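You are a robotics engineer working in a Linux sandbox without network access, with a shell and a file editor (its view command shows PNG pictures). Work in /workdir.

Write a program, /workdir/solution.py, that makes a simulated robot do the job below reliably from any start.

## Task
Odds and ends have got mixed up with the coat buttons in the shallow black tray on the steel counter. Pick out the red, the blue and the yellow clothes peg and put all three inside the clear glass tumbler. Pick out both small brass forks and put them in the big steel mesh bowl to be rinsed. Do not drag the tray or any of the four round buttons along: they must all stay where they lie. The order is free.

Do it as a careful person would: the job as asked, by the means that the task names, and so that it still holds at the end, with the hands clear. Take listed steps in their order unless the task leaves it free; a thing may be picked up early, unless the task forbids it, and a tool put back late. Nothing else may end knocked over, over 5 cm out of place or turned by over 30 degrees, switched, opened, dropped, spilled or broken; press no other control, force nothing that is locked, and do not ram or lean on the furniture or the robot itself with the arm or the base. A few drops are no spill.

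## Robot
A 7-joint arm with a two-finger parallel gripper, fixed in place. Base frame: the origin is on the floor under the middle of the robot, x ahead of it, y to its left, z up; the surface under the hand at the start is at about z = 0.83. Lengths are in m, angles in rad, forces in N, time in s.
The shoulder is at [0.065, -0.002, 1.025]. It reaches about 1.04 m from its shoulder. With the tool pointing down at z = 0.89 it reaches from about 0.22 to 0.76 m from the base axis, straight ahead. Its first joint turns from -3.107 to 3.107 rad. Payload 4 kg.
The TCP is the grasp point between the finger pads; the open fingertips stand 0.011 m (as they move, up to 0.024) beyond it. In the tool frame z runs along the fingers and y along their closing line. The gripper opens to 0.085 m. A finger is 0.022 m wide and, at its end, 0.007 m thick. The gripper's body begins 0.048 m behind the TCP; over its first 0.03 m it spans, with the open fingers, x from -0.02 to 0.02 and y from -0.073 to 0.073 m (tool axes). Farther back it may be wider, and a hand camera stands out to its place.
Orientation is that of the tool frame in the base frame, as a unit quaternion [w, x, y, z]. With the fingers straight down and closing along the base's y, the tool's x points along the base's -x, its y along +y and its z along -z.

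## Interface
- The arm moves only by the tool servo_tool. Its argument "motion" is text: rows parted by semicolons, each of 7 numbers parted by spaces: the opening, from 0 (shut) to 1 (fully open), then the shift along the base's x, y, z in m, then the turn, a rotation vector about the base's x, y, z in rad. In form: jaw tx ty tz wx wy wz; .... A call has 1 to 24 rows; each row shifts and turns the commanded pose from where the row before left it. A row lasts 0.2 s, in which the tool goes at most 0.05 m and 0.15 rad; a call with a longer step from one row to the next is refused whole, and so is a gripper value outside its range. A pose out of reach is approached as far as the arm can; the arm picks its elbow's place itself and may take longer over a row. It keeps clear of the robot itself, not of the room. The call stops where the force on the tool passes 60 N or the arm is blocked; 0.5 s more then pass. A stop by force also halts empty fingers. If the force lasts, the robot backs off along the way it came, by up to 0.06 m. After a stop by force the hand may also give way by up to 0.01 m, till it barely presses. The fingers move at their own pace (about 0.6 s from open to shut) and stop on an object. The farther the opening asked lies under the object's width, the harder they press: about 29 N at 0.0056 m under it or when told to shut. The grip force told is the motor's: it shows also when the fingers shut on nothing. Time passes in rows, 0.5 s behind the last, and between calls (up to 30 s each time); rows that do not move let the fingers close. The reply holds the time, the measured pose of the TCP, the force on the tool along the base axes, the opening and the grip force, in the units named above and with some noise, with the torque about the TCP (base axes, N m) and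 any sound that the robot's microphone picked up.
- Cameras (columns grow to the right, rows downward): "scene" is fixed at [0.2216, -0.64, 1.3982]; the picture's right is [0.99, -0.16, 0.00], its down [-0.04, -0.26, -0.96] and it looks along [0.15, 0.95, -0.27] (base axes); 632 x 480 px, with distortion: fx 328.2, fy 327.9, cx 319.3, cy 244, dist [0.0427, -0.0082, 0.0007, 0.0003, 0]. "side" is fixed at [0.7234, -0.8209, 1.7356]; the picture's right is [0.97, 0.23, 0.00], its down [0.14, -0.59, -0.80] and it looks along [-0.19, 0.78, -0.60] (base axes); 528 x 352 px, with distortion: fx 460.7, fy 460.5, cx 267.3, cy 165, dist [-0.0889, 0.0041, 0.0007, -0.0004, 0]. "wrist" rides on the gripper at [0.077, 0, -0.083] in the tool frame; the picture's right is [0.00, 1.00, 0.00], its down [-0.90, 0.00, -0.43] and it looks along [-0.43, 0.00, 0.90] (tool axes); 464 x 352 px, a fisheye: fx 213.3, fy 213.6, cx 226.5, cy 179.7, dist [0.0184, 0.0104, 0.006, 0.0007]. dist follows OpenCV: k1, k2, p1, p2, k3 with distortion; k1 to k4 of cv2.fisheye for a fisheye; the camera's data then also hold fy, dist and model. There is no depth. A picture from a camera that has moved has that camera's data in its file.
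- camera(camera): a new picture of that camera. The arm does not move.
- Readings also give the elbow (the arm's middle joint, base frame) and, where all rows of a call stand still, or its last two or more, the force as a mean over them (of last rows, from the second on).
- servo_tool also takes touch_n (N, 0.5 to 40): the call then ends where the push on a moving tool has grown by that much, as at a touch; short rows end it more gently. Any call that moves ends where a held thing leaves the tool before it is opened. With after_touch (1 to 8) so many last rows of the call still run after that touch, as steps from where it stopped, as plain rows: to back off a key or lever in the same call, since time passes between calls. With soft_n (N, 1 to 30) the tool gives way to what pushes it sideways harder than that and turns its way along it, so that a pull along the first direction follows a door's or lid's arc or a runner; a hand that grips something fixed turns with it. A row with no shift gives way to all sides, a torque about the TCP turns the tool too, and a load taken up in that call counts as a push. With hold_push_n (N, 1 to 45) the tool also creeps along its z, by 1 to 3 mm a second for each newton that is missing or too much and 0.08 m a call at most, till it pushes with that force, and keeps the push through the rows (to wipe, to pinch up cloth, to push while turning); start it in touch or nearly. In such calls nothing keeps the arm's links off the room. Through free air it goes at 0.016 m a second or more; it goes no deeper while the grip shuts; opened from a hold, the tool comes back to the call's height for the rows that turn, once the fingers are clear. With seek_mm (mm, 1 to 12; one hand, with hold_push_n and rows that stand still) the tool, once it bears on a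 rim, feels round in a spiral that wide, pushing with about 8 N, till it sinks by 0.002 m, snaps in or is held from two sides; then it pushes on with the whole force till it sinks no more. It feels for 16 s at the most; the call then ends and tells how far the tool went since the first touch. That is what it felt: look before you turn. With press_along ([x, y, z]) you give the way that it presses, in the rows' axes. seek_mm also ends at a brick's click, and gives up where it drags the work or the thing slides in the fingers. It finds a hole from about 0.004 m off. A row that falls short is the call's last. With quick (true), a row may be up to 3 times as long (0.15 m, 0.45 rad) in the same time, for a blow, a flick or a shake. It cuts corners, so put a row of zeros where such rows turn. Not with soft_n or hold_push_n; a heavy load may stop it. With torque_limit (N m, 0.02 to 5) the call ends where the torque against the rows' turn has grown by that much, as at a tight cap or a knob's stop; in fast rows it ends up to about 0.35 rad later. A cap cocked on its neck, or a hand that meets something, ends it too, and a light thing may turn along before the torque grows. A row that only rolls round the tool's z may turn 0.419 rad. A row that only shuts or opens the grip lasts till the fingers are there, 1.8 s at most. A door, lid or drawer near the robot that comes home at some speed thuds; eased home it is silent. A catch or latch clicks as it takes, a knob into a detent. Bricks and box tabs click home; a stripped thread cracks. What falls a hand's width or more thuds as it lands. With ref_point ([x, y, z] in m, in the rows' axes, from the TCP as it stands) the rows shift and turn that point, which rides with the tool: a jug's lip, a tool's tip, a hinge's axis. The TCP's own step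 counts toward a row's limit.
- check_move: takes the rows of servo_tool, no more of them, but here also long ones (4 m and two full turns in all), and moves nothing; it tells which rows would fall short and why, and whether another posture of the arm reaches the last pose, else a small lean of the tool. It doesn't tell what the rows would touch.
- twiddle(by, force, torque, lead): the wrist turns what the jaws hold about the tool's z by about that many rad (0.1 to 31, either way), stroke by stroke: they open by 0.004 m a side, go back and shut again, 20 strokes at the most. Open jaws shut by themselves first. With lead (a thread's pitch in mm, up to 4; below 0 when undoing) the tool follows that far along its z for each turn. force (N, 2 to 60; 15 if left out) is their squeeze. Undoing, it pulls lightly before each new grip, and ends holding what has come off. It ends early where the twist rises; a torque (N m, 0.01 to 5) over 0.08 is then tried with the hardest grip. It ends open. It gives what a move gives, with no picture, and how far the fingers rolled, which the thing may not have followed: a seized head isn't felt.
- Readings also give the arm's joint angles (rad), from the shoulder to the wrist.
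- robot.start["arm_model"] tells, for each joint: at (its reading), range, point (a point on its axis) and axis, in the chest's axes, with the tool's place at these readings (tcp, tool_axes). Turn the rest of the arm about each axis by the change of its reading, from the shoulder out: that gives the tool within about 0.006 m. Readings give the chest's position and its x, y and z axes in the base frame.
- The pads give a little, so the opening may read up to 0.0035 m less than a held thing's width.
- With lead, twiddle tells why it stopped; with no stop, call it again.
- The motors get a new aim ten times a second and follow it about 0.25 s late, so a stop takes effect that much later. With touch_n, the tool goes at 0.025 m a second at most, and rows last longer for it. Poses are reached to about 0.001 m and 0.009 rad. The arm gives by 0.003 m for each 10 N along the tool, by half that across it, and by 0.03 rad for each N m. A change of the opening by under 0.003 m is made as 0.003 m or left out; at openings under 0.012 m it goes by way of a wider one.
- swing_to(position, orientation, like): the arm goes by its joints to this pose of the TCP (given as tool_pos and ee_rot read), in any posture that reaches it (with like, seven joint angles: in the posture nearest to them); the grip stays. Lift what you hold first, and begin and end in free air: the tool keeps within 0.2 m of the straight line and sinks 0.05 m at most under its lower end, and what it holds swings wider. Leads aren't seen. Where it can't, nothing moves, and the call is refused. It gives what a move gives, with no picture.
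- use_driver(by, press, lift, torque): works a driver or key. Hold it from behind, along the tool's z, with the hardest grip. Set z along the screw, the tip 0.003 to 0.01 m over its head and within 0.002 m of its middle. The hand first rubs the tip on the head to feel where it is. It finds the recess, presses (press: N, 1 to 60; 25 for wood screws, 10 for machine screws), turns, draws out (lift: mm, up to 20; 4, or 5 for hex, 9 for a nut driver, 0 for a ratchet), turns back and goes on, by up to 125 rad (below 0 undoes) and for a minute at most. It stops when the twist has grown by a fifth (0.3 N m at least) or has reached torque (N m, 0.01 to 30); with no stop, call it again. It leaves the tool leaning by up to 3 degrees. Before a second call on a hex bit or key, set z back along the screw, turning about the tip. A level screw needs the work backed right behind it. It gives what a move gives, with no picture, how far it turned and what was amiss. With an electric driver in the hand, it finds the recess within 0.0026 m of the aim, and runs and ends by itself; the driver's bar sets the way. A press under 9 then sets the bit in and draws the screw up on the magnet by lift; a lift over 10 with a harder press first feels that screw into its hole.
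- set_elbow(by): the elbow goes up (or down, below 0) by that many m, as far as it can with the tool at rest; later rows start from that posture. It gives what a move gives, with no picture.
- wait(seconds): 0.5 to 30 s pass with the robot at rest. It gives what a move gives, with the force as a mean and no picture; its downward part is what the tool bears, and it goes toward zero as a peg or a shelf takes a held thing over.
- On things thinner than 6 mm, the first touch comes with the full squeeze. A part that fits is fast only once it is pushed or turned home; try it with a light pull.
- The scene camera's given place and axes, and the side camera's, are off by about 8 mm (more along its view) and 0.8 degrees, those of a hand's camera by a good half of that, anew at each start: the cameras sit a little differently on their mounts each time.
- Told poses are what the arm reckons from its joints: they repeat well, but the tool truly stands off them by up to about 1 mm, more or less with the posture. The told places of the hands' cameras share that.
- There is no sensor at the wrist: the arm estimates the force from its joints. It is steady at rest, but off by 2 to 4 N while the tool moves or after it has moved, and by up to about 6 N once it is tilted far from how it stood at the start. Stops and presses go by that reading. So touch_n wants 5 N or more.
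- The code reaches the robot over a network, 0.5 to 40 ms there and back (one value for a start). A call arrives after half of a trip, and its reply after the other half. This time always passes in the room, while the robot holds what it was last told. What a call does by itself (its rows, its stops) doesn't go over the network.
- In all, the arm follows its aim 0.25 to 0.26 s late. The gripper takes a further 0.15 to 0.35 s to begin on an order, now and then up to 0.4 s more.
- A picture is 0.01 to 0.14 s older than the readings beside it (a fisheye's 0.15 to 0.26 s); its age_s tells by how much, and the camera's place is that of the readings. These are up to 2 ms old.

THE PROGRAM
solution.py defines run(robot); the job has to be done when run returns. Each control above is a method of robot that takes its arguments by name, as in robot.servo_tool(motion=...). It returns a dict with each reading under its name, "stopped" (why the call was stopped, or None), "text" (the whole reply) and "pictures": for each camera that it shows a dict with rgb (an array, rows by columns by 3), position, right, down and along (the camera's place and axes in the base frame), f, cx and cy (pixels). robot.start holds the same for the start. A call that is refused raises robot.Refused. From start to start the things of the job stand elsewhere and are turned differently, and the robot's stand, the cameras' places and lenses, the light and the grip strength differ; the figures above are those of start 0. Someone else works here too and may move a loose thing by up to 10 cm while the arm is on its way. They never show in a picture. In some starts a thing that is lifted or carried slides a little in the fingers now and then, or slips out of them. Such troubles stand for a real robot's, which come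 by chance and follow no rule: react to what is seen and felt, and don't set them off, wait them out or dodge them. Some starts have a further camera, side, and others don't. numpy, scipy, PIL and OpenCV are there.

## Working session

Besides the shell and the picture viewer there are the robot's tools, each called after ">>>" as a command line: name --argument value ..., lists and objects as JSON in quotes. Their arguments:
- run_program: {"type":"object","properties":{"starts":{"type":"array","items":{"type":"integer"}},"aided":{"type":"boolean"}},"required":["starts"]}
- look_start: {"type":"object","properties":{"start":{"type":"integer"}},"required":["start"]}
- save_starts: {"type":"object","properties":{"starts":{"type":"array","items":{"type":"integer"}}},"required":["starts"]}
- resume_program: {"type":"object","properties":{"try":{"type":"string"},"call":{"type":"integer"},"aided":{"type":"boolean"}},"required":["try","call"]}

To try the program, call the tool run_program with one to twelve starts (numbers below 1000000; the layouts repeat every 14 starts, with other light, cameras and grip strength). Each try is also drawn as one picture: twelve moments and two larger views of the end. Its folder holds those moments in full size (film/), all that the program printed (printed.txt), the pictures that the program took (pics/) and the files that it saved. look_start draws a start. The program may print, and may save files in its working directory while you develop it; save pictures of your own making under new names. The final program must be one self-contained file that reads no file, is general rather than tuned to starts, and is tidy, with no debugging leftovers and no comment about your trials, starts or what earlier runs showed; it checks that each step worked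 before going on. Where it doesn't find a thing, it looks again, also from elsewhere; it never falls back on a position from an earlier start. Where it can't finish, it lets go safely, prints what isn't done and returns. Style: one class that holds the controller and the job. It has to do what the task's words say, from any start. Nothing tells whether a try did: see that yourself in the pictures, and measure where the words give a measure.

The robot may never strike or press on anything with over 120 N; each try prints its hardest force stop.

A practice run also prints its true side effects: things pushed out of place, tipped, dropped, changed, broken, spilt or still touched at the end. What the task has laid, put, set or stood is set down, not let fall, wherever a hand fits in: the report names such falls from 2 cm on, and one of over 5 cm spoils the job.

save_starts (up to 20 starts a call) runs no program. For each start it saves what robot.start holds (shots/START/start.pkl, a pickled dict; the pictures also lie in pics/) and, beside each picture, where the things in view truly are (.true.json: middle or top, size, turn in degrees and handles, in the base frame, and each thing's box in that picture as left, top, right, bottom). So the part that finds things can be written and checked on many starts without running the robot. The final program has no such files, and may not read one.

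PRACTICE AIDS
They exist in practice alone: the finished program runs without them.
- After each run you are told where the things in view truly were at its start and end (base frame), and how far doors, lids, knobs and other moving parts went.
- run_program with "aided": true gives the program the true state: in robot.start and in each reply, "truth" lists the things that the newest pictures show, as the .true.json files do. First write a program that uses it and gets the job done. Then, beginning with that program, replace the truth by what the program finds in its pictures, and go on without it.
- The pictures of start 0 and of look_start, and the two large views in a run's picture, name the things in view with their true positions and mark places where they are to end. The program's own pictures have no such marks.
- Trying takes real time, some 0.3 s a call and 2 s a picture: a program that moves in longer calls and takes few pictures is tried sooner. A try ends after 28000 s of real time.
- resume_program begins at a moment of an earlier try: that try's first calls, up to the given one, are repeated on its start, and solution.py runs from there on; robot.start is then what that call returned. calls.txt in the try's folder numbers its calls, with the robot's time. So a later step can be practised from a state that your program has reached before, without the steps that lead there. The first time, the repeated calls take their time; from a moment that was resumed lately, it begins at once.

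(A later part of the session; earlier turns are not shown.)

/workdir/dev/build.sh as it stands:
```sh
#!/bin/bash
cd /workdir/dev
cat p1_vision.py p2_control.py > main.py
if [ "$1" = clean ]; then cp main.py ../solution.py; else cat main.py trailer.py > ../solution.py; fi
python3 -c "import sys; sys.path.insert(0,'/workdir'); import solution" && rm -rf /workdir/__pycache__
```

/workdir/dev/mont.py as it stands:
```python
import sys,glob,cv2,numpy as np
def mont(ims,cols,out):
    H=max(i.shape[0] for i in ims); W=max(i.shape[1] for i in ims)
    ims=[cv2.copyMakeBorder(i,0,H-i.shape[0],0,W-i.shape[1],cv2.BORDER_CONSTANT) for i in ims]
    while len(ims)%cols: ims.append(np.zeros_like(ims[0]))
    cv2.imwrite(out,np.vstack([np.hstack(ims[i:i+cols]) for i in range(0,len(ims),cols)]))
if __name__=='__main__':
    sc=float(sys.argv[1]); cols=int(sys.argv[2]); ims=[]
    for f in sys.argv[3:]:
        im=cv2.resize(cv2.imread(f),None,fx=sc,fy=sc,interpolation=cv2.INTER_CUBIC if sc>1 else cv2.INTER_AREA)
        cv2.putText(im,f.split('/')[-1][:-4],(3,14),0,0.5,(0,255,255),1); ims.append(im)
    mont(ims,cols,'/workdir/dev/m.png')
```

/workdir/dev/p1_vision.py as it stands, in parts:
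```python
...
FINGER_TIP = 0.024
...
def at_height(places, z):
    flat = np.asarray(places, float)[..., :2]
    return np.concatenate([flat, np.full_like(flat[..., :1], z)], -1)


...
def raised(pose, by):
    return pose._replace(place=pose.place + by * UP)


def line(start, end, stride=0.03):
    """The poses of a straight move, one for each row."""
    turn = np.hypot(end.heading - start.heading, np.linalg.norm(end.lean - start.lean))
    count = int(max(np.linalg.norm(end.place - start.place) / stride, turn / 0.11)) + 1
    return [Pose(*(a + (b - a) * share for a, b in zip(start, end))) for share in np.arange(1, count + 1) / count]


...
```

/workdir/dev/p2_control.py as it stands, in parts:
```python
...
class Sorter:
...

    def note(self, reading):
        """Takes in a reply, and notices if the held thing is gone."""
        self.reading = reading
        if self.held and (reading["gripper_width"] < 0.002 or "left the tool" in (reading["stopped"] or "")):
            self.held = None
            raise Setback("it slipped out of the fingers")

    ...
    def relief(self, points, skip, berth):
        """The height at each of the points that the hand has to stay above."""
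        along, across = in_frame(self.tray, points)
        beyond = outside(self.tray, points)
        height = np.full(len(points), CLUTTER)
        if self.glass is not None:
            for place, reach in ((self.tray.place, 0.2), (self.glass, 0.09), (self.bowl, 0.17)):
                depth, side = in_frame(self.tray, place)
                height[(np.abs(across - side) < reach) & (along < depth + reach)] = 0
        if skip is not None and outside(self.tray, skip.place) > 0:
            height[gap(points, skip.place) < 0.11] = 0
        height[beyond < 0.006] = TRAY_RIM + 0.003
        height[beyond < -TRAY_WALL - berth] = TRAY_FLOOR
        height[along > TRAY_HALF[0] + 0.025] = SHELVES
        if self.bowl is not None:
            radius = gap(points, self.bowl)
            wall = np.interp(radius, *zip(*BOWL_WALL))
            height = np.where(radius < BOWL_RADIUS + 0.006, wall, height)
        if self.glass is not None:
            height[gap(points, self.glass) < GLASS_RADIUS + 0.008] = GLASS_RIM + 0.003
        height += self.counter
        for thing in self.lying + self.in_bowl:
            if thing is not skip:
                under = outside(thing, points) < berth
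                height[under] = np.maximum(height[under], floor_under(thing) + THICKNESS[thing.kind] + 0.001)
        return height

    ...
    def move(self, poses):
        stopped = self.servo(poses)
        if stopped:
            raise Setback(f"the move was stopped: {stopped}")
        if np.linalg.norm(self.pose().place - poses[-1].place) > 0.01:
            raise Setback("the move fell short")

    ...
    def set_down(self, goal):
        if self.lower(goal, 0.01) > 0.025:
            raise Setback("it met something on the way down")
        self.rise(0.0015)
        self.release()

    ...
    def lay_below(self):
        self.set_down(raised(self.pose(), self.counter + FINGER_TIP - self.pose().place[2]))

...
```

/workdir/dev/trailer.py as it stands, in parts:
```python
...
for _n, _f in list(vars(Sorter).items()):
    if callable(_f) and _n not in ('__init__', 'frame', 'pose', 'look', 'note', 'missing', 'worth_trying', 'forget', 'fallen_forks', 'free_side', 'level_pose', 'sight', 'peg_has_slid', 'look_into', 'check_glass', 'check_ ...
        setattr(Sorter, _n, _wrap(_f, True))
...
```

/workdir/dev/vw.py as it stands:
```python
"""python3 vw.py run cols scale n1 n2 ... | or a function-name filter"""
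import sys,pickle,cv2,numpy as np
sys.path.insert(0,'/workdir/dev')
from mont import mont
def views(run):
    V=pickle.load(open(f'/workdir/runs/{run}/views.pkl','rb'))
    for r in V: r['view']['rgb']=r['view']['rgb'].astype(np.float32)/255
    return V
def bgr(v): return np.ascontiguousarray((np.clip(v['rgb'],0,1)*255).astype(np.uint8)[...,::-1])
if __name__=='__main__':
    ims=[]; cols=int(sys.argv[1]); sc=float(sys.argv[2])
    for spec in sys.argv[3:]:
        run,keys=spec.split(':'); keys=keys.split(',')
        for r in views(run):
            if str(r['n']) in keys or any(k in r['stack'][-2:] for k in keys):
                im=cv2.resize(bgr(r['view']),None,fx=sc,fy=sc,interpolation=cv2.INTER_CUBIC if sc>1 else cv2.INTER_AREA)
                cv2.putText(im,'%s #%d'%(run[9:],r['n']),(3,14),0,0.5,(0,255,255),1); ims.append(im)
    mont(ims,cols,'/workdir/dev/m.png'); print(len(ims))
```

```bash
cd /workdir && for r in 011_start16 011_start19 013_start24 016_start26 017_start22; do echo == $r; grep -B14 "left the tool" runs/$r/debug.txt | grep -E "#[0-9]+ servo" | sed -E 's/q\[[^]]*\]//; s/^ +//' | cut -c1-150; done; echo; grep -A25 "left the tool" runs/011_start16/debug.txt runs/011_start19/debug.txt | grep "T brass" | cut -c1-140
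```

```text
== 011_start16
#31 servo17 t52.9 [0.5484, 0.1487, 0.8584] F[-0.8, 1.1, 1.8] w0.0275 g0  stopped in row 10: TOUCH
#32 servo2 t53.8 [0.5476, 0.1479, 0.8602] F[0.0, 0.5, 0.9] w0.0275 g0  
#33 servo1 t55.1 [0.5476, 0.1479, 0.8602] F[-0.1, 0.7, 1.0] w0.0099 g24  
#34 servo5 t56.6 [0.5472, 0.1485, 0.91] F[0.8, 0.2, 0.0] w0.0099 g23  
#37 servo20 t61.2 [0.3182, 0.3831, 1.0023] F[-0.8, 1.7, 2.8] w0.0099 g24  
#39 servo22 t67.9 [0.3194, 0.384, 0.8637] F[0.4, -0.6, 1.0] w0.0000 g19  stopped in row 10: the held thing left the tool
== 011_start19
#31 servo17 t54.6 [0.5465, 0.1451, 0.8575] F[1.8, -1.2, 1.0] w0.0275 g0  stopped in row 14: TOUCH
#32 servo2 t55.5 [0.5462, 0.145, 0.8588] F[1.0, -0.3, 0.4] w0.0279 g0  
#33 servo1 t56.7 [0.5461, 0.145, 0.8589] F[0.5, -0.1, 0.9] w0.0099 g42  
#34 servo5 t58.2 [0.546, 0.1441, 0.9091] F[-1.4, -0.3, -1.1] w0.0099 g43  
#37 servo19 t62.6 [0.3381, 0.3524, 1.0061] F[0.3, -2.8, -0.4] w0.0099 g42  
#39 servo22 t68.7 [0.3385, 0.3529, 0.8669] F[-0.8, 0.6, 0.2] w0.0000 g34  stopped in row 8: the held thing left the tool
#98 servo11 t162.6 [0.549, 0.2095, 0.9085] F[-0.1, -2.2, -0.9] w0.0279 g0  
#100 servo9 t166.2 [0.5498, 0.2106, 0.8603] F[0.0, -1.8, -0.1] w0.0279 g0  
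#101 servo1 t167.5 [0.5497, 0.2106, 0.8603] F[0.0, -1.7, -0.1] w0.0136 g43  
#102 servo5 t169.0 [0.55, 0.2103, 0.9101] F[-0.9, -2.0, -0.6] w0.0136 g42  
#105 servo24 t170.3 [0.5491, 0.2105, 0.9772] F[-1.4, -1.4, -2.6] w0.0000 g34  stopped in row 4: the held thing left the tool
== 013_start24
#97 servo11 t176.0 [0.5492, 0.2089, 0.9097] F[-0.2, 0.7, 1.9] w0.0275 g0  
#99 servo9 t179.6 [0.5504, 0.2107, 0.8602] F[-1.0, 0.5, 1.4] w0.0275 g0  
#100 servo1 t180.8 [0.5506, 0.2105, 0.8603] F[-3.0, 0.5, 0.3] w0.0136 g23  
#101 servo5 t182.3 [0.5507, 0.2108, 0.911] F[-0.5, 0.8, 0.4] w0.0136 g23  
#104 servo24 t183.6 [0.5504, 0.2101, 0.9758] F[-1.3, 1.2, 0.4] w0.0000 g19  stopped in row 4: the held thing left the tool
== 016_start26
#52 servo16 t94.0 [0.6723, 0.1401, 0.9105] F[-1.7, -0.4, 0.8] w0.0275 g0  
#54 servo17 t99.5 [0.6704, 0.1406, 0.8571] F[2.1, 0.0, -1.1] w0.0275 g0  stopped in row 17: TOUCH
#55 servo2 t100.4 [0.6704, 0.1406, 0.8583] F[2.1, 0.8, -1.7] w0.0275 g0  
#56 servo1 t102.1 [0.6705, 0.1406, 0.8583] F[2.3, 0.9, -1.6] w0.0099 g38  
#57 servo5 t103.7 [0.6707, 0.1402, 0.9091] F[0.3, 0.3, -0.1] w0.0099 g38  
#59 servo21 t105.8 [0.6507, 0.1486, 1.005] F[-1.0, 0.3, -0.8] w0.0000 g30  heard: thud stopped in row 7: the held thing left the tool
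#153 servo9 t269.6 [0.5811, 0.1228, 0.8606] F[-0.2, 2.5, 1.5] w0.0285 g0  
#154 servo1 t270.7 [0.5811, 0.1229, 0.8607] F[0.8, 1.9, 1.0] w0.0128 g38  
#155 servo5 t272.3 [0.5809, 0.1236, 0.9108] F[0.8, -0.7, 1.0] w0.0128 g38  
#158 servo24 t273.5 [0.5814, 0.1233, 0.9686] F[0.2, 3.4, 0.8] w0.0000 g31  stopped in row 4: the held thing left the tool
#166 servo12 t284.4 [0.5801, 0.103, 0.9103] F[0.5, 0.8, 2.4] w0.0275 g0  
#168 servo9 t288.1 [0.5808, 0.1034, 0.8596] F[0.9, 2.2, 0.6] w0.0275 g0  
#169 servo1 t289.2 [0.5809, 0.1025, 0.8597] F[0.8, 2.2, 0.3] w0.0131 g38  
#170 servo5 t290.9 [0.5805, 0.1035, 0.9099] F[1.4, 1.9, 1.5] w0.0000 g30  stopped in row 5: the held thing left the tool
== 017_start22
#106 servo24 t184.6 [0.5138, -0.3404, 0.9778] F[-0.3, -1.9, -2.0] w0.0277 g0  
#107 servo12 t187.6 [0.5413, -0.3249, 0.9112] F[-1.9, 0.8, -0.7] w0.0277 g0  
#109 servo9 t191.1 [0.5419, -0.3274, 0.8623] F[-0.6, 1.7, -3.0] w0.0224 g0  
#110 servo1 t192.3 [0.5423, -0.3272, 0.8693] F[-4.9, 2.1, 7.6] w0.0063 g35  
#111 servo5 t193.1 [0.5419, -0.3277, 0.8916] F[0.2, -0.2, -3.2] w0.0000 g28  stopped in row 3: the held thing left the tool
#122 servo24 t217.9 [0.5914, -0.3295, 0.9093] F[-1.3, 0.9, -1.8] w0.0277 g0  
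#123 servo3 t219.0 [0.5912, -0.3294, 0.9095] F[-0.9, 1.6, -1.8] w0.0277 g0  
#125 servo17 t224.1 [0.5914, -0.3294, 0.857] F[-2.7, 1.0, -2.0] w0.0337 g0  stopped in row 16: TOUCH
#126 servo2 t225.0 [0.5911, -0.3293, 0.8583] F[-2.9, 1.5, -2.5] w0.0337 g0  
#127 servo1 t226.9 [0.5912, -0.3292, 0.8586] F[-3.0, 1.8, -1.3] w0.0201 g10  stopped in row 1: the held thing left the tool
#128 servo5 t228.2 [0.5911, -0.3294, 0.9095] F[-1.7, 0.2, -1.4] w0.0175 g0  stopped in row 5: the held thing left the tool
#136 servo24 t246.3 [0.5489, -0.3425, 0.9409] F[-2.0, -0.7, 0.2] w0.0277 g0  
#137 servo10 t248.8 [0.5882, -0.3297, 0.9098] F[-1.3, 1.5, -1.1] w0.0277 g0  
#139 servo17 t253.9 [0.5869, -0.3299, 0.8574] F[-0.7, 0.9, -1.4] w0.0307 g0  stopped in row 16: TOUCH
#140 servo2 t254.8 [0.5865, -0.3303, 0.8583] F[0.1, 1.0, -2.3] w0.0307 g0  
#141 servo1 t256.1 [0.5865, -0.3303, 0.8585] F[0.1, 1.0, -2.3] w0.0185 g20  
#142 servo5 t257.4 [0.5864, -0.3296, 0.9095] F[-0.9, 1.2, -2.6] w0.0175 g0  stopped in row 5: the held thing left the tool

runs/011_start16/debug.txt-       T brass fruit fork [0.341, 0.358, 0.837] yaw -45.0 tilt 0
runs/011_start19/debug.txt-       T brass fruit fork [0.325, 0.338, 0.837] yaw -45.0 tilt 180
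```

```bash
cd /workdir/dev && ls ../runs/011_start16 ../runs/028_start28; python3 vw.py 4 1 028_start28:40,56 011_start16:38 011_start19:38; grep -A3 "#38 look" ../runs/011_start16/debug.txt ../runs/011_start19/debug.txt | cut -c1-160
```

```text
../runs/011_start16:
calls.txt
debug.txt
film.png
printed.txt
solution.py
views.pkl

../runs/028_start28:
calls.txt
debug.txt
film.png
printed.txt
solution.py
views.pkl
4
../runs/011_start16/debug.txt:  #38 look
../runs/011_start16/debug.txt-  > set_down  P([0.3190 0.3834 0.8570] -46 0)
../runs/011_start16/debug.txt-    > lower  P([0.3190 0.3834 0.8570] -46 0) 0.0100
../runs/011_start16/debug.txt-      #39 servo22 t67.9 [0.3194, 0.384, 0.8637] F[0.4, -0.6, 1.0] w0.0000 g19 q[1.2, 0.6, 0.3, 1.7, -0.2, 0.9, -1.6] stopped in ro
--
../runs/011_start19/debug.txt:  #38 look
../runs/011_start19/debug.txt-  > set_down  P([0.3382 0.3525 0.8608] -45 0)
../runs/011_start19/debug.txt-    > lower  P([0.3382 0.3525 0.8608] -45 0) 0.0100
../runs/011_start19/debug.txt-      #39 servo22 t68.7 [0.3385, 0.3529, 0.8669] F[-0.8, 0.6, 0.2] w0.0000 g34 q[1.1, 0.5, 0.4, 1.8, -0.2, 0.9, -1.5] stopped in r
```

View /workdir/dev/m.png

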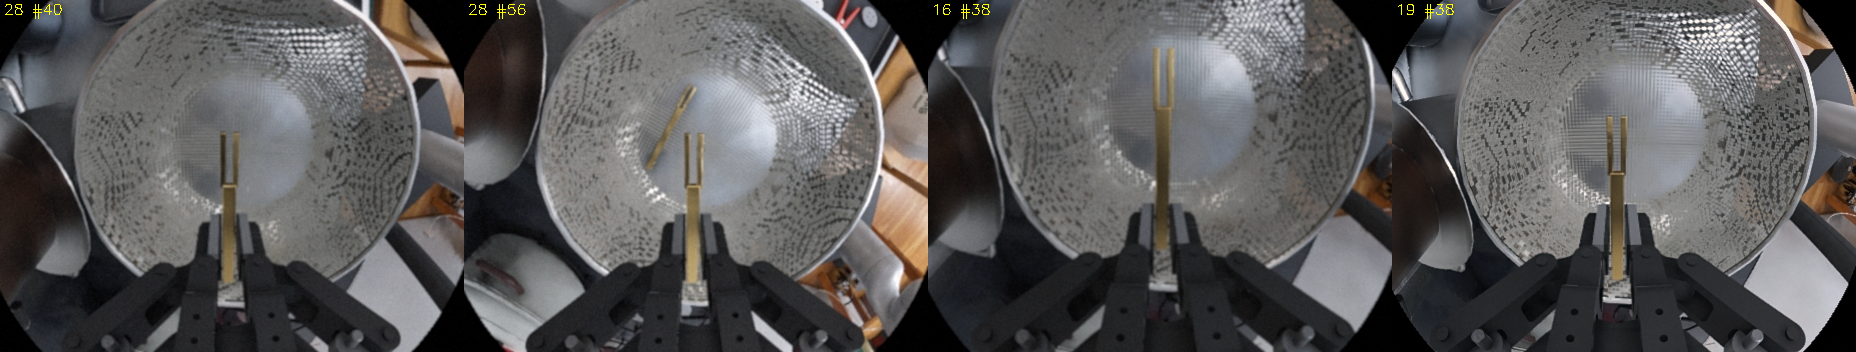

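```bash
cd /workdir/dev && python3 - <<'E'
s=open('p2_control.py').read()
def rep(a,b):
    global s
    assert s.count(a)==1,(a,s.count(a))
    s=s.replace(a,b)
rep('''    def note(self, reading):''','''    def pose_at(self, z):
        """The present pose, at another height."""
        pose = self.pose()
        return pose._replace(place=at_height(pose.place, z))

    def note(self, reading):''')
rep('''is not None:
                self.set_down(goal)
''','''is not None:
                self.move(line(self.pose(), self.pose_at(goal.place[2] + 0.03)))
                self.set_down(goal)
''')
rep('''self.set_down(raised(self.pose(), self.counter + FINGER_TIP - self.pose().place[2]))''','''self.set_down(self.pose_at(self.counter + FINGER_TIP))''')
open('p2_control.py','w').write(s)
t=open('trailer.py').read()
t=t.replace("'missing', 'worth_trying',","'missing', 'pose_at', 'worth_trying',")
open('trailer.py','w').write(t)
E
./build.sh; cat summ.py
```

```text
"""python3 dev/summ.py RUN...: setbacks, stops, end state"""
import sys,re,glob,os
for pat in sys.argv[1:]:
  for d in sorted(glob.glob('/workdir/runs/'+pat+'*'),key=lambda p:(p.split('/')[-1][:3],int(p.split('start')[-1]))):
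    if not os.path.exists(d+'/debug.txt'): print(d,'no debug'); continue
    L=open(d+'/debug.txt').read().split('\n'); ev=[]; n=0; last=''
    for l in L:
        s=l.strip(); m=re.match(r'#(\d+)',s)
        if m: n=m.group(1)
        if s.startswith('! '):
            w=s.split(':',1)[1][:60]
            if (n,w)!=last: ev.append('#%s %s%s'%(n,s[2:].split(':')[0],w)); last=(n,w)
        elif s.startswith('> ') and s.split()[1] in('find_stray','find_vessels','swing_over','lay_below') and int(n)>20: ev.append('#%s %s'%(n,s.split()[1]))
        elif m and 'stopped' in s and 'TOUCH' not in s and 'left the tool' not in s: ev.append('#%s %s'%(n,s[s.find('stopped'):][:70]))
        elif s.startswith('calibrate'): ev.append('z'+s[-7:-1])
    print(d.split('/')[-1],'calls',n,'|',' ; '.join(ev))
```

>>> run_program --starts '[29]'

```text
start 29: the program ran to its end; ended at 275 s after 164 calls; force stops 0; side effects: none; picture: runs/031_start29/film.png
truly, at the start (base frame, m): red clothes peg middle [0.494, 0.077, 0.839], turned -45.0 degrees; glass tumbler middle [0.675, -0.13, 0.885], turned 123.0 degrees; blue clothes peg middle [0.567, 0.013, 0.839], turned 45.0 degrees; yellow clothes peg middle [0.613, 0.194, 0.839], turned 45.0 degrees; brass fruit fork middle [0.672, 0.142, 0.836], turned -15.0 degrees; mesh rinsing bowl middle [0.364, 0.294, 0.893], turned -45.0 degrees; brass fruit fork middle [0.583, 0.11, 0.836], turned -45.0 degrees; grey coat button middle [0.506, 0.025, 0.837], turned -45.0 degrees; white coat button middle [0.523, 0.12, 0.837], turned -45.0 degrees; brown coat button middle [0.643, 0.099, 0.837], turned -45.0 degrees; green coat button middle [0.668, 0.195, 0.837], turned -45.0 degrees; small brown pot lid middle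 [0.53, 0.474, 1.072], turned -45.0 degrees; small brown pot middle [0.53, 0.474, 1.006], turned -45.0 degrees; white stew pot lid middle [0.237, 0.647, 1.026], turned -40.0 degrees; steel plate middle [0.53, 0.474, 0.961], turned -45.0 degrees; back right burner knob middle [0.034, 0.279, 0.804], turned to 0.0 degrees (shut 0.0, open 160.0)
truly, at the end (base frame, m): red clothes peg middle [0.677, -0.114, 0.871], turned -112.0 degrees; glass tumbler middle [0.675, -0.13, 0.885], turned 123.0 degrees; blue clothes peg middle [0.66, -0.118, 0.871], turned 22.0 degrees; yellow clothes peg middle [0.684, -0.138, 0.871], turned -81.0 degrees; brass fruit fork middle [0.353, 0.271, 0.837], turned -15.0 degrees; mesh rinsing bowl middle [0.364, 0.294, 0.893], turned -45.0 degrees; brass fruit fork middle [0.379, 0.314, 0.837], turned -45.0 degrees; grey coat button middle [0.506, 0.025, 0.837], turned -45.0 degrees; white coat button middle [0.523, 0.121, 0.837], turned -45.0 degrees; brown coat button middle [0.644, 0.099, 0.837], turned -45.0 degrees; green coat button middle [0.668, 0.195, 0.837], turned -45.0 degrees; blue clothes peg one arm middle [0.664, -0.13, 0.873], turned to -0.0 degrees (shut 0.0, open 24.0); yellow clothes peg one arm middle [0.674, -0.145, 0.872], turned to -0.0 degrees (shut 0.0, open 24.0); red clothes peg one arm middle [0.686, -0.122, 0.872], turned to -0.0 degrees (shut 0.0, open 24.0); pink scouring wad middle [0.787, -0.267, 0.858]; dish soap block middle [0.834, -0.141, 0.848], turned -45.0 degrees
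truly, parts that move: back right burner knob turns from 0 (shut) to 160 (open) degrees: 0 at the start, 0 to 0 on the way, 0 at the end; red clothes peg one arm turns from 0 (shut) to 24 (open) degrees: -0 at the start, -0 to -0 on the way, -0 at the end; blue clothes peg one arm turns from 0 (shut) to 24 (open) degrees: -0 at the start, -0 to -0 on the way, -0 at the end; yellow clothes peg one arm turns from 0 (shut) to 24 (open) degrees: -0 at the start, -0 to -0 on the way, -0 at the end
Done.
```

>>> run_program --starts '[30,31,32,33,34,35,36,37]'

```text
start 30: the program ran to its end; ended at 335 s after 203 calls; force stops 0; side effects: none; picture: runs/032_start30/film.png
truly, at the start (base frame, m): red clothes peg middle [0.459, 0.112, 0.839], turned -45.0 degrees; glass tumbler middle [0.704, 0.013, 0.885], turned -1.0 degrees; blue clothes peg middle [0.531, 0.049, 0.839], turned 45.0 degrees; yellow clothes peg middle [0.577, 0.229, 0.839], turned 45.0 degrees; brass fruit fork middle [0.636, 0.177, 0.836], turned -15.0 degrees; mesh rinsing bowl middle [0.329, 0.329, 0.893], turned -45.0 degrees; brass fruit fork middle [0.548, 0.145, 0.836], turned -45.0 degrees; grey coat button middle [0.47, 0.06, 0.837], turned -45.0 degrees; white coat button middle [0.488, 0.156, 0.837], turned -45.0 degrees; brown coat button middle [0.608, 0.135, 0.837], turned -45.0 degrees; green coat button middle [0.633, 0.23, 0.837], turned -45.0 degrees; small brown pot lid middle [0.495, 0.509, 1.072], turned -45.0 degrees; small brown pot middle [0.495, 0.509, 1.006], turned -45.0 degrees; steel plate middle [0.495, 0.509, 0.961], turned -45.0 degrees; white stew pot lid middle [0.201, 0.682, 1.026], turned -40.0 degrees; back right burner knob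 middle [-0.002, 0.314, 0.804], turned to 0.0 degrees (shut 0.0, open 160.0)
truly, at the end (base frame, m): red clothes peg middle [0.703, 0.02, 0.871], turned 153.0 degrees; glass tumbler middle [0.704, 0.013, 0.885], turned -1.0 degrees; blue clothes peg middle [0.688, 0.017, 0.871], turned 37.0 degrees; yellow clothes peg middle [0.715, 0.009, 0.871], turned 155.0 degrees; brass fruit fork middle [0.327, 0.29, 0.837], turned -4.0 degrees; mesh rinsing bowl middle [0.329, 0.329, 0.893], turned -45.0 degrees; brass fruit fork middle [0.339, 0.35, 0.837], turned -38.0 degrees; grey coat button middle [0.471, 0.061, 0.837], turned -45.0 degrees; white coat button middle [0.488, 0.156, 0.837], turned -45.0 degrees; brown coat button middle [0.609, 0.135, 0.837], turned -45.0 degrees; green coat button middle [0.633, 0.23, 0.837], turned -45.0 degrees; blue clothes peg one arm middle [0.695, 0.007, 0.873], turned to -0.0 degrees (shut 0.0, open 24.0); yellow clothes peg one arm middle [0.709, -0.001, 0.872], turned to -0.0 degrees (shut 0.0, open 24.0); red clothes peg one arm middle [0.714, 0.023, 0.872], turned to -0.0 degrees (shut 0.0, open 24.0); dish soap block middle [0.799, -0.106, 0.848], turned -45.0 degrees; baking tray middle [0.548, 0.145, 0.842], turned 45.0 degrees
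truly, parts that move: back right burner knob turns from 0 (shut) to 160 (open) degrees: 0 at the start, 0 to 0 on the way, 0 at the end; red clothes peg one arm turns from 0 (shut) to 24 (open) degrees: -0 at the start, -0 to -0 on the way, -0 at the end; blue clothes peg one arm turns from 0 (shut) to 24 (open) degrees: -0 at the start, -0 to -0 on the way, -0 at the end; yellow clothes peg one arm turns from 0 (shut) to 24 (open) degrees: -0 at the start, -0 to -0 on the way, -0 at the end
Setback: it slipped out of the fingers
Setback: it slipped out of the fingers
Setback: it slipped out of the fingers
Done.

start 31: the program ran to its end; ended at 287 s after 174 calls; force stops 0; side effects: none; picture: runs/032_start31/film.png
truly, at the start (base frame, m): red clothes peg middle [0.404, -0.345, 0.839], turned -90.0 degrees; glass tumbler middle [0.362, -0.601, 0.885], turned -135.0 degrees; blue clothes peg middle [0.41, -0.441, 0.839], turned 0.0 degrees; yellow clothes peg middle [0.57, -0.346, 0.839], turned 0.0 degrees; brass fruit fork middle [0.575, -0.425, 0.836], turned -60.0 degrees; mesh rinsing bowl middle [0.465, -0.1, 0.893], turned -90.0 degrees; brass fruit fork middle [0.49, -0.385, 0.836], turned -90.0 degrees; grey coat button middle [0.375, -0.39, 0.837], turned -90.0 degrees; white coat button middle [0.455, -0.335, 0.837], turned -90.0 degrees; brown coat button middle [0.525, -0.435, 0.837], turned -90.0 degrees; green coat button middle [0.61, -0.385, 0.837], turned -90.0 degrees; small brown pot lid middle [0.71, -0.09, 1.072], turned -90.0 degrees; small brown pot middle [0.71, -0.09, 1.006], turned -90.0 degrees; chilli flakes jar middle [0.765, -0.23, 1.182], turned -110.0 degrees; steel plate middle [0.71, -0.09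, 0.961], turned -90.0 degrees; vacuum flask cap middle [0.75, -0.29, 1.075], turned -90.0 degrees
truly, at the end (base frame, m): red clothes peg middle [0.367, -0.589, 0.871], turned 57.0 degrees; glass tumbler middle [0.362, -0.601, 0.885], turned -135.0 degrees; blue clothes peg middle [0.361, -0.617, 0.871], turned 64.0 degrees; yellow clothes peg middle [0.37, -0.607, 0.871], turned 67.0 degrees; brass fruit fork middle [0.484, -0.08, 0.837], turned -60.0 degrees; mesh rinsing bowl middle [0.465, -0.1, 0.893], turned -90.0 degrees; brass fruit fork middle [0.44, -0.09, 0.837], turned -90.0 degrees; grey coat button middle [0.375, -0.39, 0.837], turned -90.0 degrees; white coat button middle [0.455, -0.335, 0.837], turned -90.0 degrees; brown coat button middle [0.525, -0.435, 0.837], turned -90.0 degrees; green coat button middle [0.61, -0.385, 0.837], turned -90.0 degrees; red clothes peg one arm middle [0.355, -0.588, 0.872], turned to -0.0 degrees (shut 0.0, open 24.0); yellow clothes peg one arm middle [0.358, -0.603, 0.873], turned to -0.0 degrees (shut 0.0, open 24.0); blue clothes peg one arm middle [0.35, -0.612, 0.873], turned to -0.0 degrees (shut 0.0, open 24.0); pink scouring wad middle [0.368, -0.796, 0.858]; dish soap block middle [0.49, -0.74, 0.848], turned -90.0 degrees
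truly, parts that move: red clothes peg one arm turns from 0 (shut) to 24 (open) degrees: -0 at the start, -0 to -0 on the way, -0 at the end; blue clothes peg one arm turns from 0 (shut) to 24 (open) degrees: -0 at the start, -0 to -0 on the way, -0 at the end; yellow clothes peg one arm turns from 0 (shut) to 24 (open) degrees: -0 at the start, -0 to -0 on the way, -0 at the end; back right burner knob turns from 0 (shut) to 160 (open) degrees: 0 at the start, 0 to 0 on the way, 0 at the end
Setback: the fingers did not get hold of it
Done.

start 32: the program ran to its end; ended at 300 s after 181 calls; force stops 0; side effects: none; picture: runs/032_start32/film.png
truly, at the start (base frame, m): red clothes peg middle [0.345, 0.404, 0.839], turned 0.0 degrees; glass tumbler middle [0.586, 0.34, 0.885], turned -85.0 degrees; blue clothes peg middle [0.441, 0.41, 0.839], turned 90.0 degrees; yellow clothes peg middle [0.346, 0.57, 0.839], turned 90.0 degrees; brass fruit fork middle [0.425, 0.575, 0.836], turned 30.0 degrees; mesh rinsing bowl middle [0.1, 0.465, 0.893], turned 0.0 degrees; brass fruit fork middle [0.385, 0.49, 0.836], turned 0.0 degrees; grey coat button middle [0.39, 0.375, 0.837], turned 0.0 degrees; white coat button middle [0.335, 0.455, 0.837], turned 0.0 degrees; brown coat button middle [0.435, 0.525, 0.837], turned 0.0 degrees; green coat button middle [0.385, 0.61, 0.837], turned 0.0 degrees
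truly, at the end (base frame, m): red clothes peg middle [0.593, 0.346, 0.871], turned 76.0 degrees; glass tumbler middle [0.586, 0.34, 0.885], turned -85.0 degrees; blue clothes peg middle [0.585, 0.329, 0.871], turned 96.0 degrees; yellow clothes peg middle [0.573, 0.345, 0.871], turned -28.0 degrees; brass fruit fork middle [0.108, 0.441, 0.837], turned 29.0 degrees; mesh rinsing bowl middle [0.1, 0.465, 0.893], turned 0.0 degrees; brass fruit fork middle [0.095, 0.49, 0.837], turned 0.0 degrees; grey coat button middle [0.39, 0.375, 0.837], turned 0.0 degrees; white coat button middle [0.335, 0.455, 0.837], turned 0.0 degrees; brown coat button middle [0.435, 0.525, 0.837], turned 0.0 degrees; green coat button middle [0.385, 0.61, 0.837], turned 0.0 degrees; blue clothes peg one arm middle [0.573, 0.328, 0.873], turned to -0.0 degrees (shut 0.0, open 24.0); red clothes peg one arm middle [0.601, 0.336, 0.872], turned to -0.0 degrees (shut 0.0, open 24.0); yellow clothes peg one arm middle [0.578, 0.356, 0.873], turned to -0.0 degrees (shut 0.0, open 24.0); pink scouring wad middle [0.795, 0.368, 0.858]; baking tray middle [0.385, 0.49, 0.842], turned 90.0 degrees
truly, parts that move: red clothes peg one arm turns from 0 (shut) to 24 (open) degrees: -0 at the start, -0 to -0 on the way, -0 at the end; blue clothes peg one arm turns from 0 (shut) to 24 (open) degrees: -0 at the start, -0 to -0 on the way, -0 at the end; yellow clothes peg one arm turns from 0 (shut) to 24 (open) degrees: -0 at the start, -0 to -0 on the way, -0 at the end
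Setback: it slipped out of the fingers
Done.

start 33: the program ran to its end; ended at 303 s after 179 calls; force stops 0; side effects: none; picture: runs/032_start33/film.png
truly, at the start (base frame, m): red clothes peg middle [0.459, 0.112, 0.839], turned -45.0 degrees; glass tumbler middle [0.597, -0.076, 0.885], turned -57.0 degrees; blue clothes peg middle [0.531, 0.049, 0.839], turned 45.0 degrees; yellow clothes peg middle [0.577, 0.229, 0.839], turned 45.0 degrees; brass fruit fork middle [0.636, 0.177, 0.836], turned -15.0 degrees; mesh rinsing bowl middle [0.329, 0.329, 0.893], turned -45.0 degrees; brass fruit fork middle [0.548, 0.145, 0.836], turned -45.0 degrees; grey coat button middle [0.47, 0.06, 0.837], turned -45.0 degrees; white coat button middle [0.488, 0.156, 0.837], turned -45.0 degrees; brown coat button middle [0.608, 0.135, 0.837], turned -45.0 degrees; green coat button middle [0.633, 0.23, 0.837], turned -45.0 degrees
truly, at the end (base frame, m): red clothes peg middle [0.583, -0.07, 0.871], turned 44.0 degrees; glass tumbler middle [0.597, -0.076, 0.885], turned -57.0 degrees; blue clothes peg middle [0.602, -0.059, 0.871], turned -149.0 degrees; yellow clothes peg middle [0.599, -0.077, 0.871], turned -151.0 degrees; brass fruit fork middle [0.317, 0.305, 0.837], turned -16.0 degrees; mesh rinsing bowl middle [0.329, 0.329, 0.893], turned -45.0 degrees; brass fruit fork middle [0.363, 0.323, 0.837], turned -50.0 degrees; grey coat button middle [0.47, 0.06, 0.837], turned -45.0 degrees; white coat button middle [0.488, 0.156, 0.837], turned -45.0 degrees; brown coat button middle [0.608, 0.135, 0.837], turned -45.0 degrees; green coat button middle [0.633, 0.23, 0.837], turned -45.0 degrees; red clothes peg one arm middle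 [0.584, -0.083, 0.872], turned to -0.0 degrees (shut 0.0, open 24.0); yellow clothes peg one arm middle [0.605, -0.087, 0.873], turned to -0.0 degrees (shut 0.0, open 24.0); blue clothes peg one arm middle [0.608, -0.07, 0.873], turned to -0.0 degrees (shut 0.0, open 24.0); baking tray middle [0.548, 0.145, 0.842], turned 45.0 degrees; pink scouring wad middle [0.752, -0.231, 0.858]
truly, parts that move: red clothes peg one arm turns from 0 (shut) to 24 (open) degrees: -0 at the start, -0 to -0 on the way, -0 at the end; blue clothes peg one arm turns from 0 (shut) to 24 (open) degrees: -0 at the start, -0 to -0 on the way, -0 at the end; yellow clothes peg one arm turns from 0 (shut) to 24 (open) degrees: -0 at the start, -0 to -0 on the way, -0 at the end
Done.

start 34: the program ran to its end; ended at 286 s after 172 calls; force stops 0; side effects: none; picture: runs/032_start34/film.png
truly, at the start (base frame, m): red clothes peg middle [0.404, -0.345, 0.839], turned -90.0 degrees; glass tumbler middle [0.391, -0.608, 0.885], turned -12.0 degrees; blue clothes peg middle [0.41, -0.441, 0.839], turned 0.0 degrees; yellow clothes peg middle [0.57, -0.346, 0.839], turned 0.0 degrees; brass fruit fork middle [0.575, -0.425, 0.836], turned -60.0 degrees; mesh rinsing bowl middle [0.465, -0.1, 0.893], turned -90.0 degrees; brass fruit fork middle [0.49, -0.385, 0.836], turned -90.0 degrees; grey coat button middle [0.375, -0.39, 0.837], turned -90.0 degrees; white coat button middle [0.455, -0.335, 0.837], turned -90.0 degrees; brown coat button middle [0.525, -0.435, 0.837], turned -90.0 degrees; green coat button middle [0.61, -0.385, 0.837], turned -90.0 degrees; white stew pot lid middle [0.625, 0.24, 1.026], turned -85.0 degrees; small brown pot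 lid middle [0.71, -0.09, 1.072], turned -90.0 degrees; small brown pot middle [0.71, -0.09, 1.006], turned -90.0 degrees; white stew pot middle [0.625, 0.24, 0.948], turned -85.0 degrees; kitchen gas cock middle [0.788, -0.035, 1.322], turned to 90.0 degrees (shut 0.0, open 90.0)
truly, at the end (base frame, m): red clothes peg middle [0.392, -0.596, 0.871], turned -104.0 degrees; glass tumbler middle [0.391, -0.608, 0.885], turned -12.0 degrees; blue clothes peg middle [0.404, -0.601, 0.871], turned 151.0 degrees; yellow clothes peg middle [0.38, -0.616, 0.871], turned 147.0 degrees; brass fruit fork middle [0.486, -0.082, 0.837], turned -60.0 degrees; mesh rinsing bowl middle [0.465, -0.1, 0.893], turned -90.0 degrees; brass fruit fork middle [0.441, -0.091, 0.837], turned -90.0 degrees; grey coat button middle [0.375, -0.39, 0.837], turned -90.0 degrees; white coat button middle [0.455, -0.335, 0.837], turned -90.0 degrees; brown coat button middle [0.525, -0.435, 0.837], turned -90.0 degrees; green coat button middle [0.61, -0.385, 0.837], turned -90.0 degrees; red clothes peg one arm middle [0.38, -0.598, 0.872], turned to -0.0 degrees (shut 0.0, open 24.0); yellow clothes peg one arm middle [0.39, -0.623, 0.872], turned to -0.0 degrees (shut 0.0, open 24.0); blue clothes peg one arm middle [0.402, -0.612, 0.872], turned to -0.0 degrees (shut 0.0, open 24.0); pink scouring wad middle [0.368, -0.796, 0.858]; dish soap block middle [0.49, -0.74, 0.848], turned -90.0 degrees
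truly, parts that move: kitchen gas cock turns from 0 (shut) to 90 (open) degrees: 90 at the start, 90 to 90 on the way, 90 at the end; red clothes peg one arm turns from 0 (shut) to 24 (open) degrees: -0 at the start, -0 to -0 on the way, -0 at the end; blue clothes peg one arm turns from 0 (shut) to 24 (open) degrees: -0 at the start, -0 to -0 on the way, -0 at the end; yellow clothes peg one arm turns from 0 (shut) to 24 (open) degrees: -0 at the start, -0 to -0 on the way, -0 at the end
Done.

start 35: the program ran to its end; ended at 277 s after 166 calls; force stops 0; side effects: none; picture: runs/032_start35/film.png
truly, at the start (base frame, m): red clothes peg middle [0.494, 0.077, 0.839], turned -45.0 degrees; glass tumbler middle [0.695, -0.138, 0.885], turned -133.0 degrees; blue clothes peg middle [0.567, 0.013, 0.839], turned 45.0 degrees; yellow clothes peg middle [0.613, 0.193, 0.839], turned 45.0 degrees; brass fruit fork middle [0.672, 0.141, 0.836], turned -15.0 degrees; mesh rinsing bowl middle [0.364, 0.293, 0.893], turned -45.0 degrees; brass fruit fork middle [0.583, 0.11, 0.836], turned -45.0 degrees; grey coat button middle [0.506, 0.025, 0.837], turned -45.0 degrees; white coat button middle [0.523, 0.12, 0.837], turned -45.0 degrees; brown coat button middle [0.643, 0.099, 0.837], turned -45.0 degrees; green coat button middle [0.668, 0.194, 0.837], turned -45.0 degrees; small brown pot lid middle [0.53, 0.474, 1.072], turned -45.0 degrees; small brown pot middle [0.53, 0.474, 1.006], turned -45.0 degrees; steel plate middle [0.53, 0.474, 0.961], turned -45.0 degrees; chilli flakes jar middle [0.668, 0.414, 1.182], turned -65.0 degrees; vacuum flask cap middle [0.7, 0.361, 1.075], turned -45.0 degrees
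truly, at the end (base frame, m): red clothes peg middle [0.689, -0.127, 0.871], turned -15.0 degrees; glass tumbler middle [0.695, -0.138, 0.885], turned -133.0 degrees; blue clothes peg middle [0.709, -0.129, 0.871], turned -179.0 degrees; yellow clothes peg middle [0.697, -0.139, 0.871], turned -168.0 degrees; brass fruit fork middle [0.354, 0.272, 0.837], turned -15.0 degrees; mesh rinsing bowl middle [0.364, 0.293, 0.893], turned -45.0 degrees; brass fruit fork middle [0.378, 0.312, 0.837], turned -45.0 degrees; grey coat button middle [0.506, 0.025, 0.837], turned -45.0 degrees; white coat button middle [0.523, 0.12, 0.837], turned -45.0 degrees; brown coat button middle [0.643, 0.099, 0.837], turned -45.0 degrees; green coat button middle [0.668, 0.194, 0.837], turned -45.0 degrees; red clothes peg one arm middle [0.686, -0.138, 0.872], turned to -0.0 degrees (shut 0.0, open 24.0); yellow clothes peg one arm middle [0.695, -0.151, 0.872], turned to -0.0 degrees (shut 0.0, open 24.0); blue clothes peg one arm middle [0.709, -0.141, 0.873], turned to -0.0 degrees (shut 0.0, open 24.0); pink scouring wad middle [0.787, -0.267, 0.858]; dish soap block middle [0.834, -0.141, 0.848], turned -45.0 degrees
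truly, parts that move: red clothes peg one arm turns from 0 (shut) to 24 (open) degrees: -0 at the start, -0 to -0 on the way, -0 at the end; blue clothes peg one arm turns from 0 (shut) to 24 (open) degrees: -0 at the start, -0 to -0 on the way, -0 at the end; yellow clothes peg one arm turns from 0 (shut) to 24 (open) degrees: -0 at the start, -0 to -0 on the way, -0 at the end
Done.

start 36: the program ran to its end; ended at 271 s after 167 calls; force stops 0; side effects: none; picture: runs/032_start36/film.png
truly, at the start (base frame, m): red clothes peg middle [0.404, -0.345, 0.839], turned -90.0 degrees; glass tumbler middle [0.345, -0.635, 0.885], turned 89.0 degrees; blue clothes peg middle [0.41, -0.441, 0.839], turned 0.0 degrees; yellow clothes peg middle [0.57, -0.346, 0.839], turned 0.0 degrees; brass fruit fork middle [0.575, -0.425, 0.836], turned -60.0 degrees; mesh rinsing bowl middle [0.465, -0.1, 0.893], turned -90.0 degrees; brass fruit fork middle [0.49, -0.385, 0.836], turned -90.0 degrees; grey coat button middle [0.375, -0.39, 0.837], turned -90.0 degrees; white coat button middle [0.455, -0.335, 0.837], turned -90.0 degrees; brown coat button middle [0.525, -0.435, 0.837], turned -90.0 degrees; green coat button middle [0.61, -0.385, 0.837], turned -90.0 degrees; red clothes peg one arm middle [0.416, -0.344, 0.839], turned to -0.0 degrees (shut 0.0, open 24.0); blue clothes peg one arm middle [0.409, -0.429, 0.839], turned to -0.0 degrees (shut 0.0, open 24.0)
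truly, at the end (base frame, m): red clothes peg middle [0.33, -0.635, 0.871], turned -115.0 degrees; glass tumbler middle [0.345, -0.635, 0.885], turned 89.0 degrees; blue clothes peg middle [0.358, -0.628, 0.871], turned -105.0 degrees; yellow clothes peg middle [0.36, -0.64, 0.871], turned -105.0 degrees; brass fruit fork middle [0.484, -0.084, 0.837], turned -60.0 degrees; mesh rinsing bowl middle [0.465, -0.1, 0.893], turned -90.0 degrees; brass fruit fork middle [0.439, -0.094, 0.837], turned -90.0 degrees; grey coat button middle [0.375, -0.39, 0.837], turned -90.0 degrees; white coat button middle [0.455, -0.335, 0.837], turned -90.0 degrees; brown coat button middle [0.525, -0.435, 0.837], turned -90.0 degrees; green coat button middle [0.61, -0.385, 0.837], turned -90.0 degrees; blue clothes peg one arm middle [0.347, -0.623, 0.872], turned to -0.0 degrees (shut 0.0, open 24.0); red clothes peg one arm middle [0.334, -0.647, 0.872], turned to -0.0 degrees (shut 0.0, open 24.0); yellow clothes peg one arm middle [0.348, -0.636, 0.872], turned to -0.0 degrees (shut 0.0, open 24.0); pink scouring wad middle [0.368, -0.796, 0.858]; dish soap block middle [0.49, -0.74, 0.848], turned -90.0 degrees
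truly, parts that move: red clothes peg one arm turns from 0 (shut) to 24 (open) degrees: -0 at the start, -0 to -0 on the way, -0 at the end; blue clothes peg one arm turns from 0 (shut) to 24 (open) degrees: -0 at the start, -0 to -0 on the way, -0 at the end; yellow clothes peg one arm turns from 0 (shut) to 24 (open) degrees: -0 at the start, -0 to -0 on the way, -0 at the end
Done.

start 37: the program ran to its end; ended at 330 s after 205 calls; force stops 0; side effects: none; picture: runs/032_start37/film.png
truly, at the start (base frame, m): red clothes peg middle [0.404, -0.345, 0.839], turned -90.0 degrees; glass tumbler middle [0.517, -0.633, 0.885], turned -10.0 degrees; blue clothes peg middle [0.41, -0.441, 0.839], turned 0.0 degrees; yellow clothes peg middle [0.57, -0.346, 0.839], turned 0.0 degrees; brass fruit fork middle [0.575, -0.425, 0.836], turned -60.0 degrees; mesh rinsing bowl middle [0.465, -0.1, 0.893], turned -90.0 degrees; brass fruit fork middle [0.49, -0.385, 0.836], turned -90.0 degrees; grey coat button middle [0.375, -0.39, 0.837], turned -90.0 degrees; white coat button middle [0.455, -0.335, 0.837], turned -90.0 degrees; brown coat button middle [0.525, -0.435, 0.837], turned -90.0 degrees; green coat button middle [0.61, -0.385, 0.837], turned -90.0 degrees; small brown pot lid middle [0.71, -0.09, 1.072], turned -90.0 degrees; small brown pot middle [0.71, -0.09, 1.006], turned -90.0 degrees; chilli flakes jar middle [0.765, -0.23, 1.182], turned -110.0 degrees; steel plate middle [0.71, -0.09, 0.961], turned -90.0 degrees; red clothes peg one arm middle [0.416, -0.344, 0.839], turned to -0.0 degrees (shut 0.0, open 24.0)
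truly, at the end (base frame, m): red clothes peg middle [0.529, -0.635, 0.871], turned -138.0 degrees; glass tumbler middle [0.517, -0.633, 0.885], turned -10.0 degrees; blue clothes peg middle [0.52, -0.62, 0.871], turned -95.0 degrees; yellow clothes peg middle [0.515, -0.633, 0.871], turned -92.0 degrees; brass fruit fork middle [0.461, -0.073, 0.84], turned 2.0 degrees; mesh rinsing bowl middle [0.465, -0.1, 0.893], turned -90.0 degrees; brass fruit fork middle [0.49, -0.094, 0.837], turned -89.0 degrees; grey coat button middle [0.375, -0.39, 0.837], turned -90.0 degrees; white coat button middle [0.452, -0.347, 0.837], turned -75.0 degrees; brown coat button middle [0.525, -0.435, 0.837], turned -90.0 degrees; green coat button middle [0.61, -0.385, 0.837], turned -90.0 degrees; blue clothes peg one arm middle [0.508, -0.619, 0.873], turned to -0.0 degrees (shut 0.0, open 24.0); yellow clothes peg one arm middle [0.503, -0.635, 0.872], turned to -0.0 degrees (shut 0.0, open 24.0); red clothes peg one arm middle [0.523, -0.646, 0.872], turned to -0.0 degrees (shut 0.0, open 24.0); dish soap block middle [0.49, -0.74, 0.848], turned -90.0 degrees; soap dish middle [0.49, -0.74, 0.838], turned -90.0 degrees
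truly, parts that move: red clothes peg one arm turns from 0 (shut) to 24 (open) degrees: -0 at the start, -0 to -0 on the way, -0 at the end; blue clothes peg one arm turns from 0 (shut) to 24 (open) degrees: -0 at the start, -0 to -0 on the way, -0 at the end; yellow clothes peg one arm turns from 0 (shut) to 24 (open) degrees: -0 at the start, -0 to -0 on the way, -0 at the end
Setback: it slipped out of the fingers
Setback: there is no clear way within reach
Done.
```

```bash
cd /workdir; python3 dev/summ.py 032 | cut -c1-260; awk '/> bowl_fork/{c++} c>=1' runs/032_start37/debug.txt | grep -E "bowl_fork|glass_peg|^ *! |left the tool|< \(brass|view[0-9]+ brass" | sed -E 's/q\[[^]]*\]//; s/^ +//' | head -24 | cut -c1-190
```

```text
032_start30 calls 203 | z0.8303 ; #37 pick Setback('it slipped out of the fingers') ; #72 approach Setback('it slipped out of the fingers') ; #169 pick Setback('it slipped out of the fingers')
032_start31 calls 174 | z0.8298 ; #57 pick Setback('the fingers did not get hold of it') ; #83 swing_over
032_start32 calls 181 | z0.8291 ; #60 approach Setback('it slipped out of the fingers') ; #62 release Setback('the move fell short') ; #66 swing_over
032_start33 calls 179 | z0.8303 ; #72 swing_over ; #170 swing_over
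032_start34 calls 172 | z0.8302 ; #72 swing_over ; #163 swing_over
032_start35 calls 166 | z0.8309 ; #72 swing_over
032_start36 calls 167 | z0.8298 ; #72 swing_over
032_start37 calls 205 | z0.8307 ; #40 approach Setback('it slipped out of the fingers') ; #73 approach Setback('there is no clear way within reach') ; #103 swing_over
> bowl_fork  brass([0.5752 -0.4242 0.8367] -59 L120 W12)
find_things view34 brass -> (brass([0.5750 -0.4248 0.8367] -59 L121 W11))
< (brass([0.5750 -0.4248 0.8367] -59 L121 W11), G(P([0.5750 -0.4248 0.8597] -59 0) roll0 o20))
#40 servo21 t68.3 [0.5234, -0.2318, 1.0054] F[0.0, 1.1, 2.0] w0.0000 g31  stopped in row 13: the held thing left the tool
! approach: Setback('it slipped out of the fingers')
! bowl_fork: Setback('it slipped out of the fingers')
find_things view45 brass -> (brass([0.4900 -0.3850 0.8367] -90 L120 W12), brass([0.4494 -0.3247 0.8367] -29 L120 W11))
> bowl_fork  brass([0.4900 -0.3850 0.8367] -90 L120 W12)
find_things view48 brass -> (brass([0.4908 -0.3848 0.8367] -90 L120 W12))
< (brass([0.4908 -0.3848 0.8367] -90 L120 W12), G(P([0.4908 -0.3848 0.8597] -90 0) roll0 o20))
find_things view63 brass -> (brass([0.4902 -0.0920 0.8377] -89 L117 W12))
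find_things view66 brass -> (brass([0.4554 -0.3086 0.8367] -36 L119 W12))
> bowl_fork  brass([0.4554 -0.3086 0.8367] -36 L119 W12)
find_things view69 brass -> (brass([0.4557 -0.3082 0.8367] -36 L122 W11))
< (brass([0.4557 -0.3082 0.8367] -36 L122 W11), G(P([0.4961 -0.3377 0.8597] -36 0) roll0 o20))
! approach: Setback('there is no clear way within reach')
! bowl_fork: Setback('there is no clear way within reach')
find_things view82 brass -> (brass([0.5122 -0.3834 0.8367] 1 L116 W11))
> bowl_fork  brass([0.5122 -0.3834 0.8367] 1 L116 W11)
find_things view85 brass -> (brass([0.5114 -0.3827 0.8367] 2 L120 W10))
< (brass([0.5114 -0.3827 0.8367] 2 L120 W10), G(P([0.5114 -0.3827 0.8597] 2 0) roll0 o20))
find_things view100 brass -> (brass([0.4907 -0.0926 0.8377] -89 L118 W12), brass([0.4619 -0.0728 0.8377] 3 L118 W11))
find_things view103 brass -> ()
> glass_peg  blue([0.4111 -0.4367 0.8402] -1 L72 W26)
```

```bash
cd /workdir && sed -n '/#40 servo21/,/#86 /p' runs/032_start37/debug.txt | grep -E "#[0-9]+ (servo|swing|check)|^ *! |> (let_go|lay_in|set_down|release|settle)" | sed -E 's/q\[[^]]*\]//; s/^ +//' | cut -c1-150 | awk 'NR<=6 || /#(6[5-9]|7[0-9]|8[0-6]) /|| /^[>!]/' | tail -32; cd dev; python3 vw.py 3 1 032_start37:31,45,48,66,69,82
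```

```text
#40 servo21 t68.3 [0.5234, -0.2318, 1.0054] F[0.0, 1.1, 2.0] w0.0000 g31  stopped in row 13: the held thing left the tool
! approach: Setback('it slipped out of the fingers')
! bowl_fork: Setback('it slipped out of the fingers')
> let_go 
> release 
#41 servo1 t69.5 [0.5233, -0.2321, 1.0054] F[-0.1, 0.9, 2.3] w0.0198 g0  
> settle_at  P([0.4908 -0.3848 0.8597] -90 0)
> set_down  P([0.4893 -0.0936 0.8612] -90 0)
> release 
#65 servo15 t111.0 [0.4258, -0.3864, 1.0433] F[-1.3, 2.9, 0.2] w0.0851 g0  
#68 servo13 t115.3 [0.4958, -0.3382, 0.9098] F[0.9, 3.2, 3.3] w0.0285 g0  
> settle_at  P([0.4961 -0.3377 0.8597] -36 0)
#70 servo17 t120.0 [0.4963, -0.3372, 0.8579] F[-0.5, 3.0, 3.1] w0.0205 g0  stopped in row 15: TOUCH
#71 servo2 t120.9 [0.4965, -0.3371, 0.8591] F[-1.4, 2.2, 1.1] w0.0205 g0  
#72 servo1 t122.0 [0.4965, -0.3371, 0.8591] F[-1.4, 2.3, 1.1] w0.0099 g38  
#73 servo5 t123.5 [0.4958, -0.3375, 0.9097] F[0.2, 3.6, -0.3] w0.0099 g38  
! approach: Setback('there is no clear way within reach')
! bowl_fork: Setback('there is no clear way within reach')
> let_go 
> lay_in_tray 
#75 servo11 t126.3 [0.5612, -0.3832, 0.9098] F[-3.2, 3.1, 0.4] w0.0099 g37  
> set_down  P([0.5612 -0.3831 0.8602] 1 0)
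#76 servo17 t130.5 [0.5613, -0.3829, 0.859] F[-0.6, 2.3, 3.3] w0.0099 g38  stopped in row 13: TOUCH
#77 servo2 t131.4 [0.5616, -0.383, 0.86] F[-0.1, 2.1, 1.6] w0.0099 g38  
> release 
#78 servo1 t132.5 [0.5616, -0.383, 0.86] F[-1.5, 1.2, 2.4] w0.0198 g0  
#79 servo5 t134.0 [0.5613, -0.3833, 0.9112] F[0.0, 2.1, 2.1] w0.0198 g0  
#81 servo12 t138.2 [0.4271, -0.3863, 1.0423] F[-3.3, 3.3, -0.5] w0.0851 g0  
#84 servo11 t142.3 [0.5121, -0.3826, 0.9093] F[-0.5, 1.4, 2.1] w0.0275 g0  
> settle_at  P([0.5114 -0.3827 0.8597] 2 0)
#86 servo17 t146.9 [0.5112, -0.383, 0.8579] F[-1.4, 2.0, 5.5] w0.0195 g1  stopped in row 14: TOUCH
6
```

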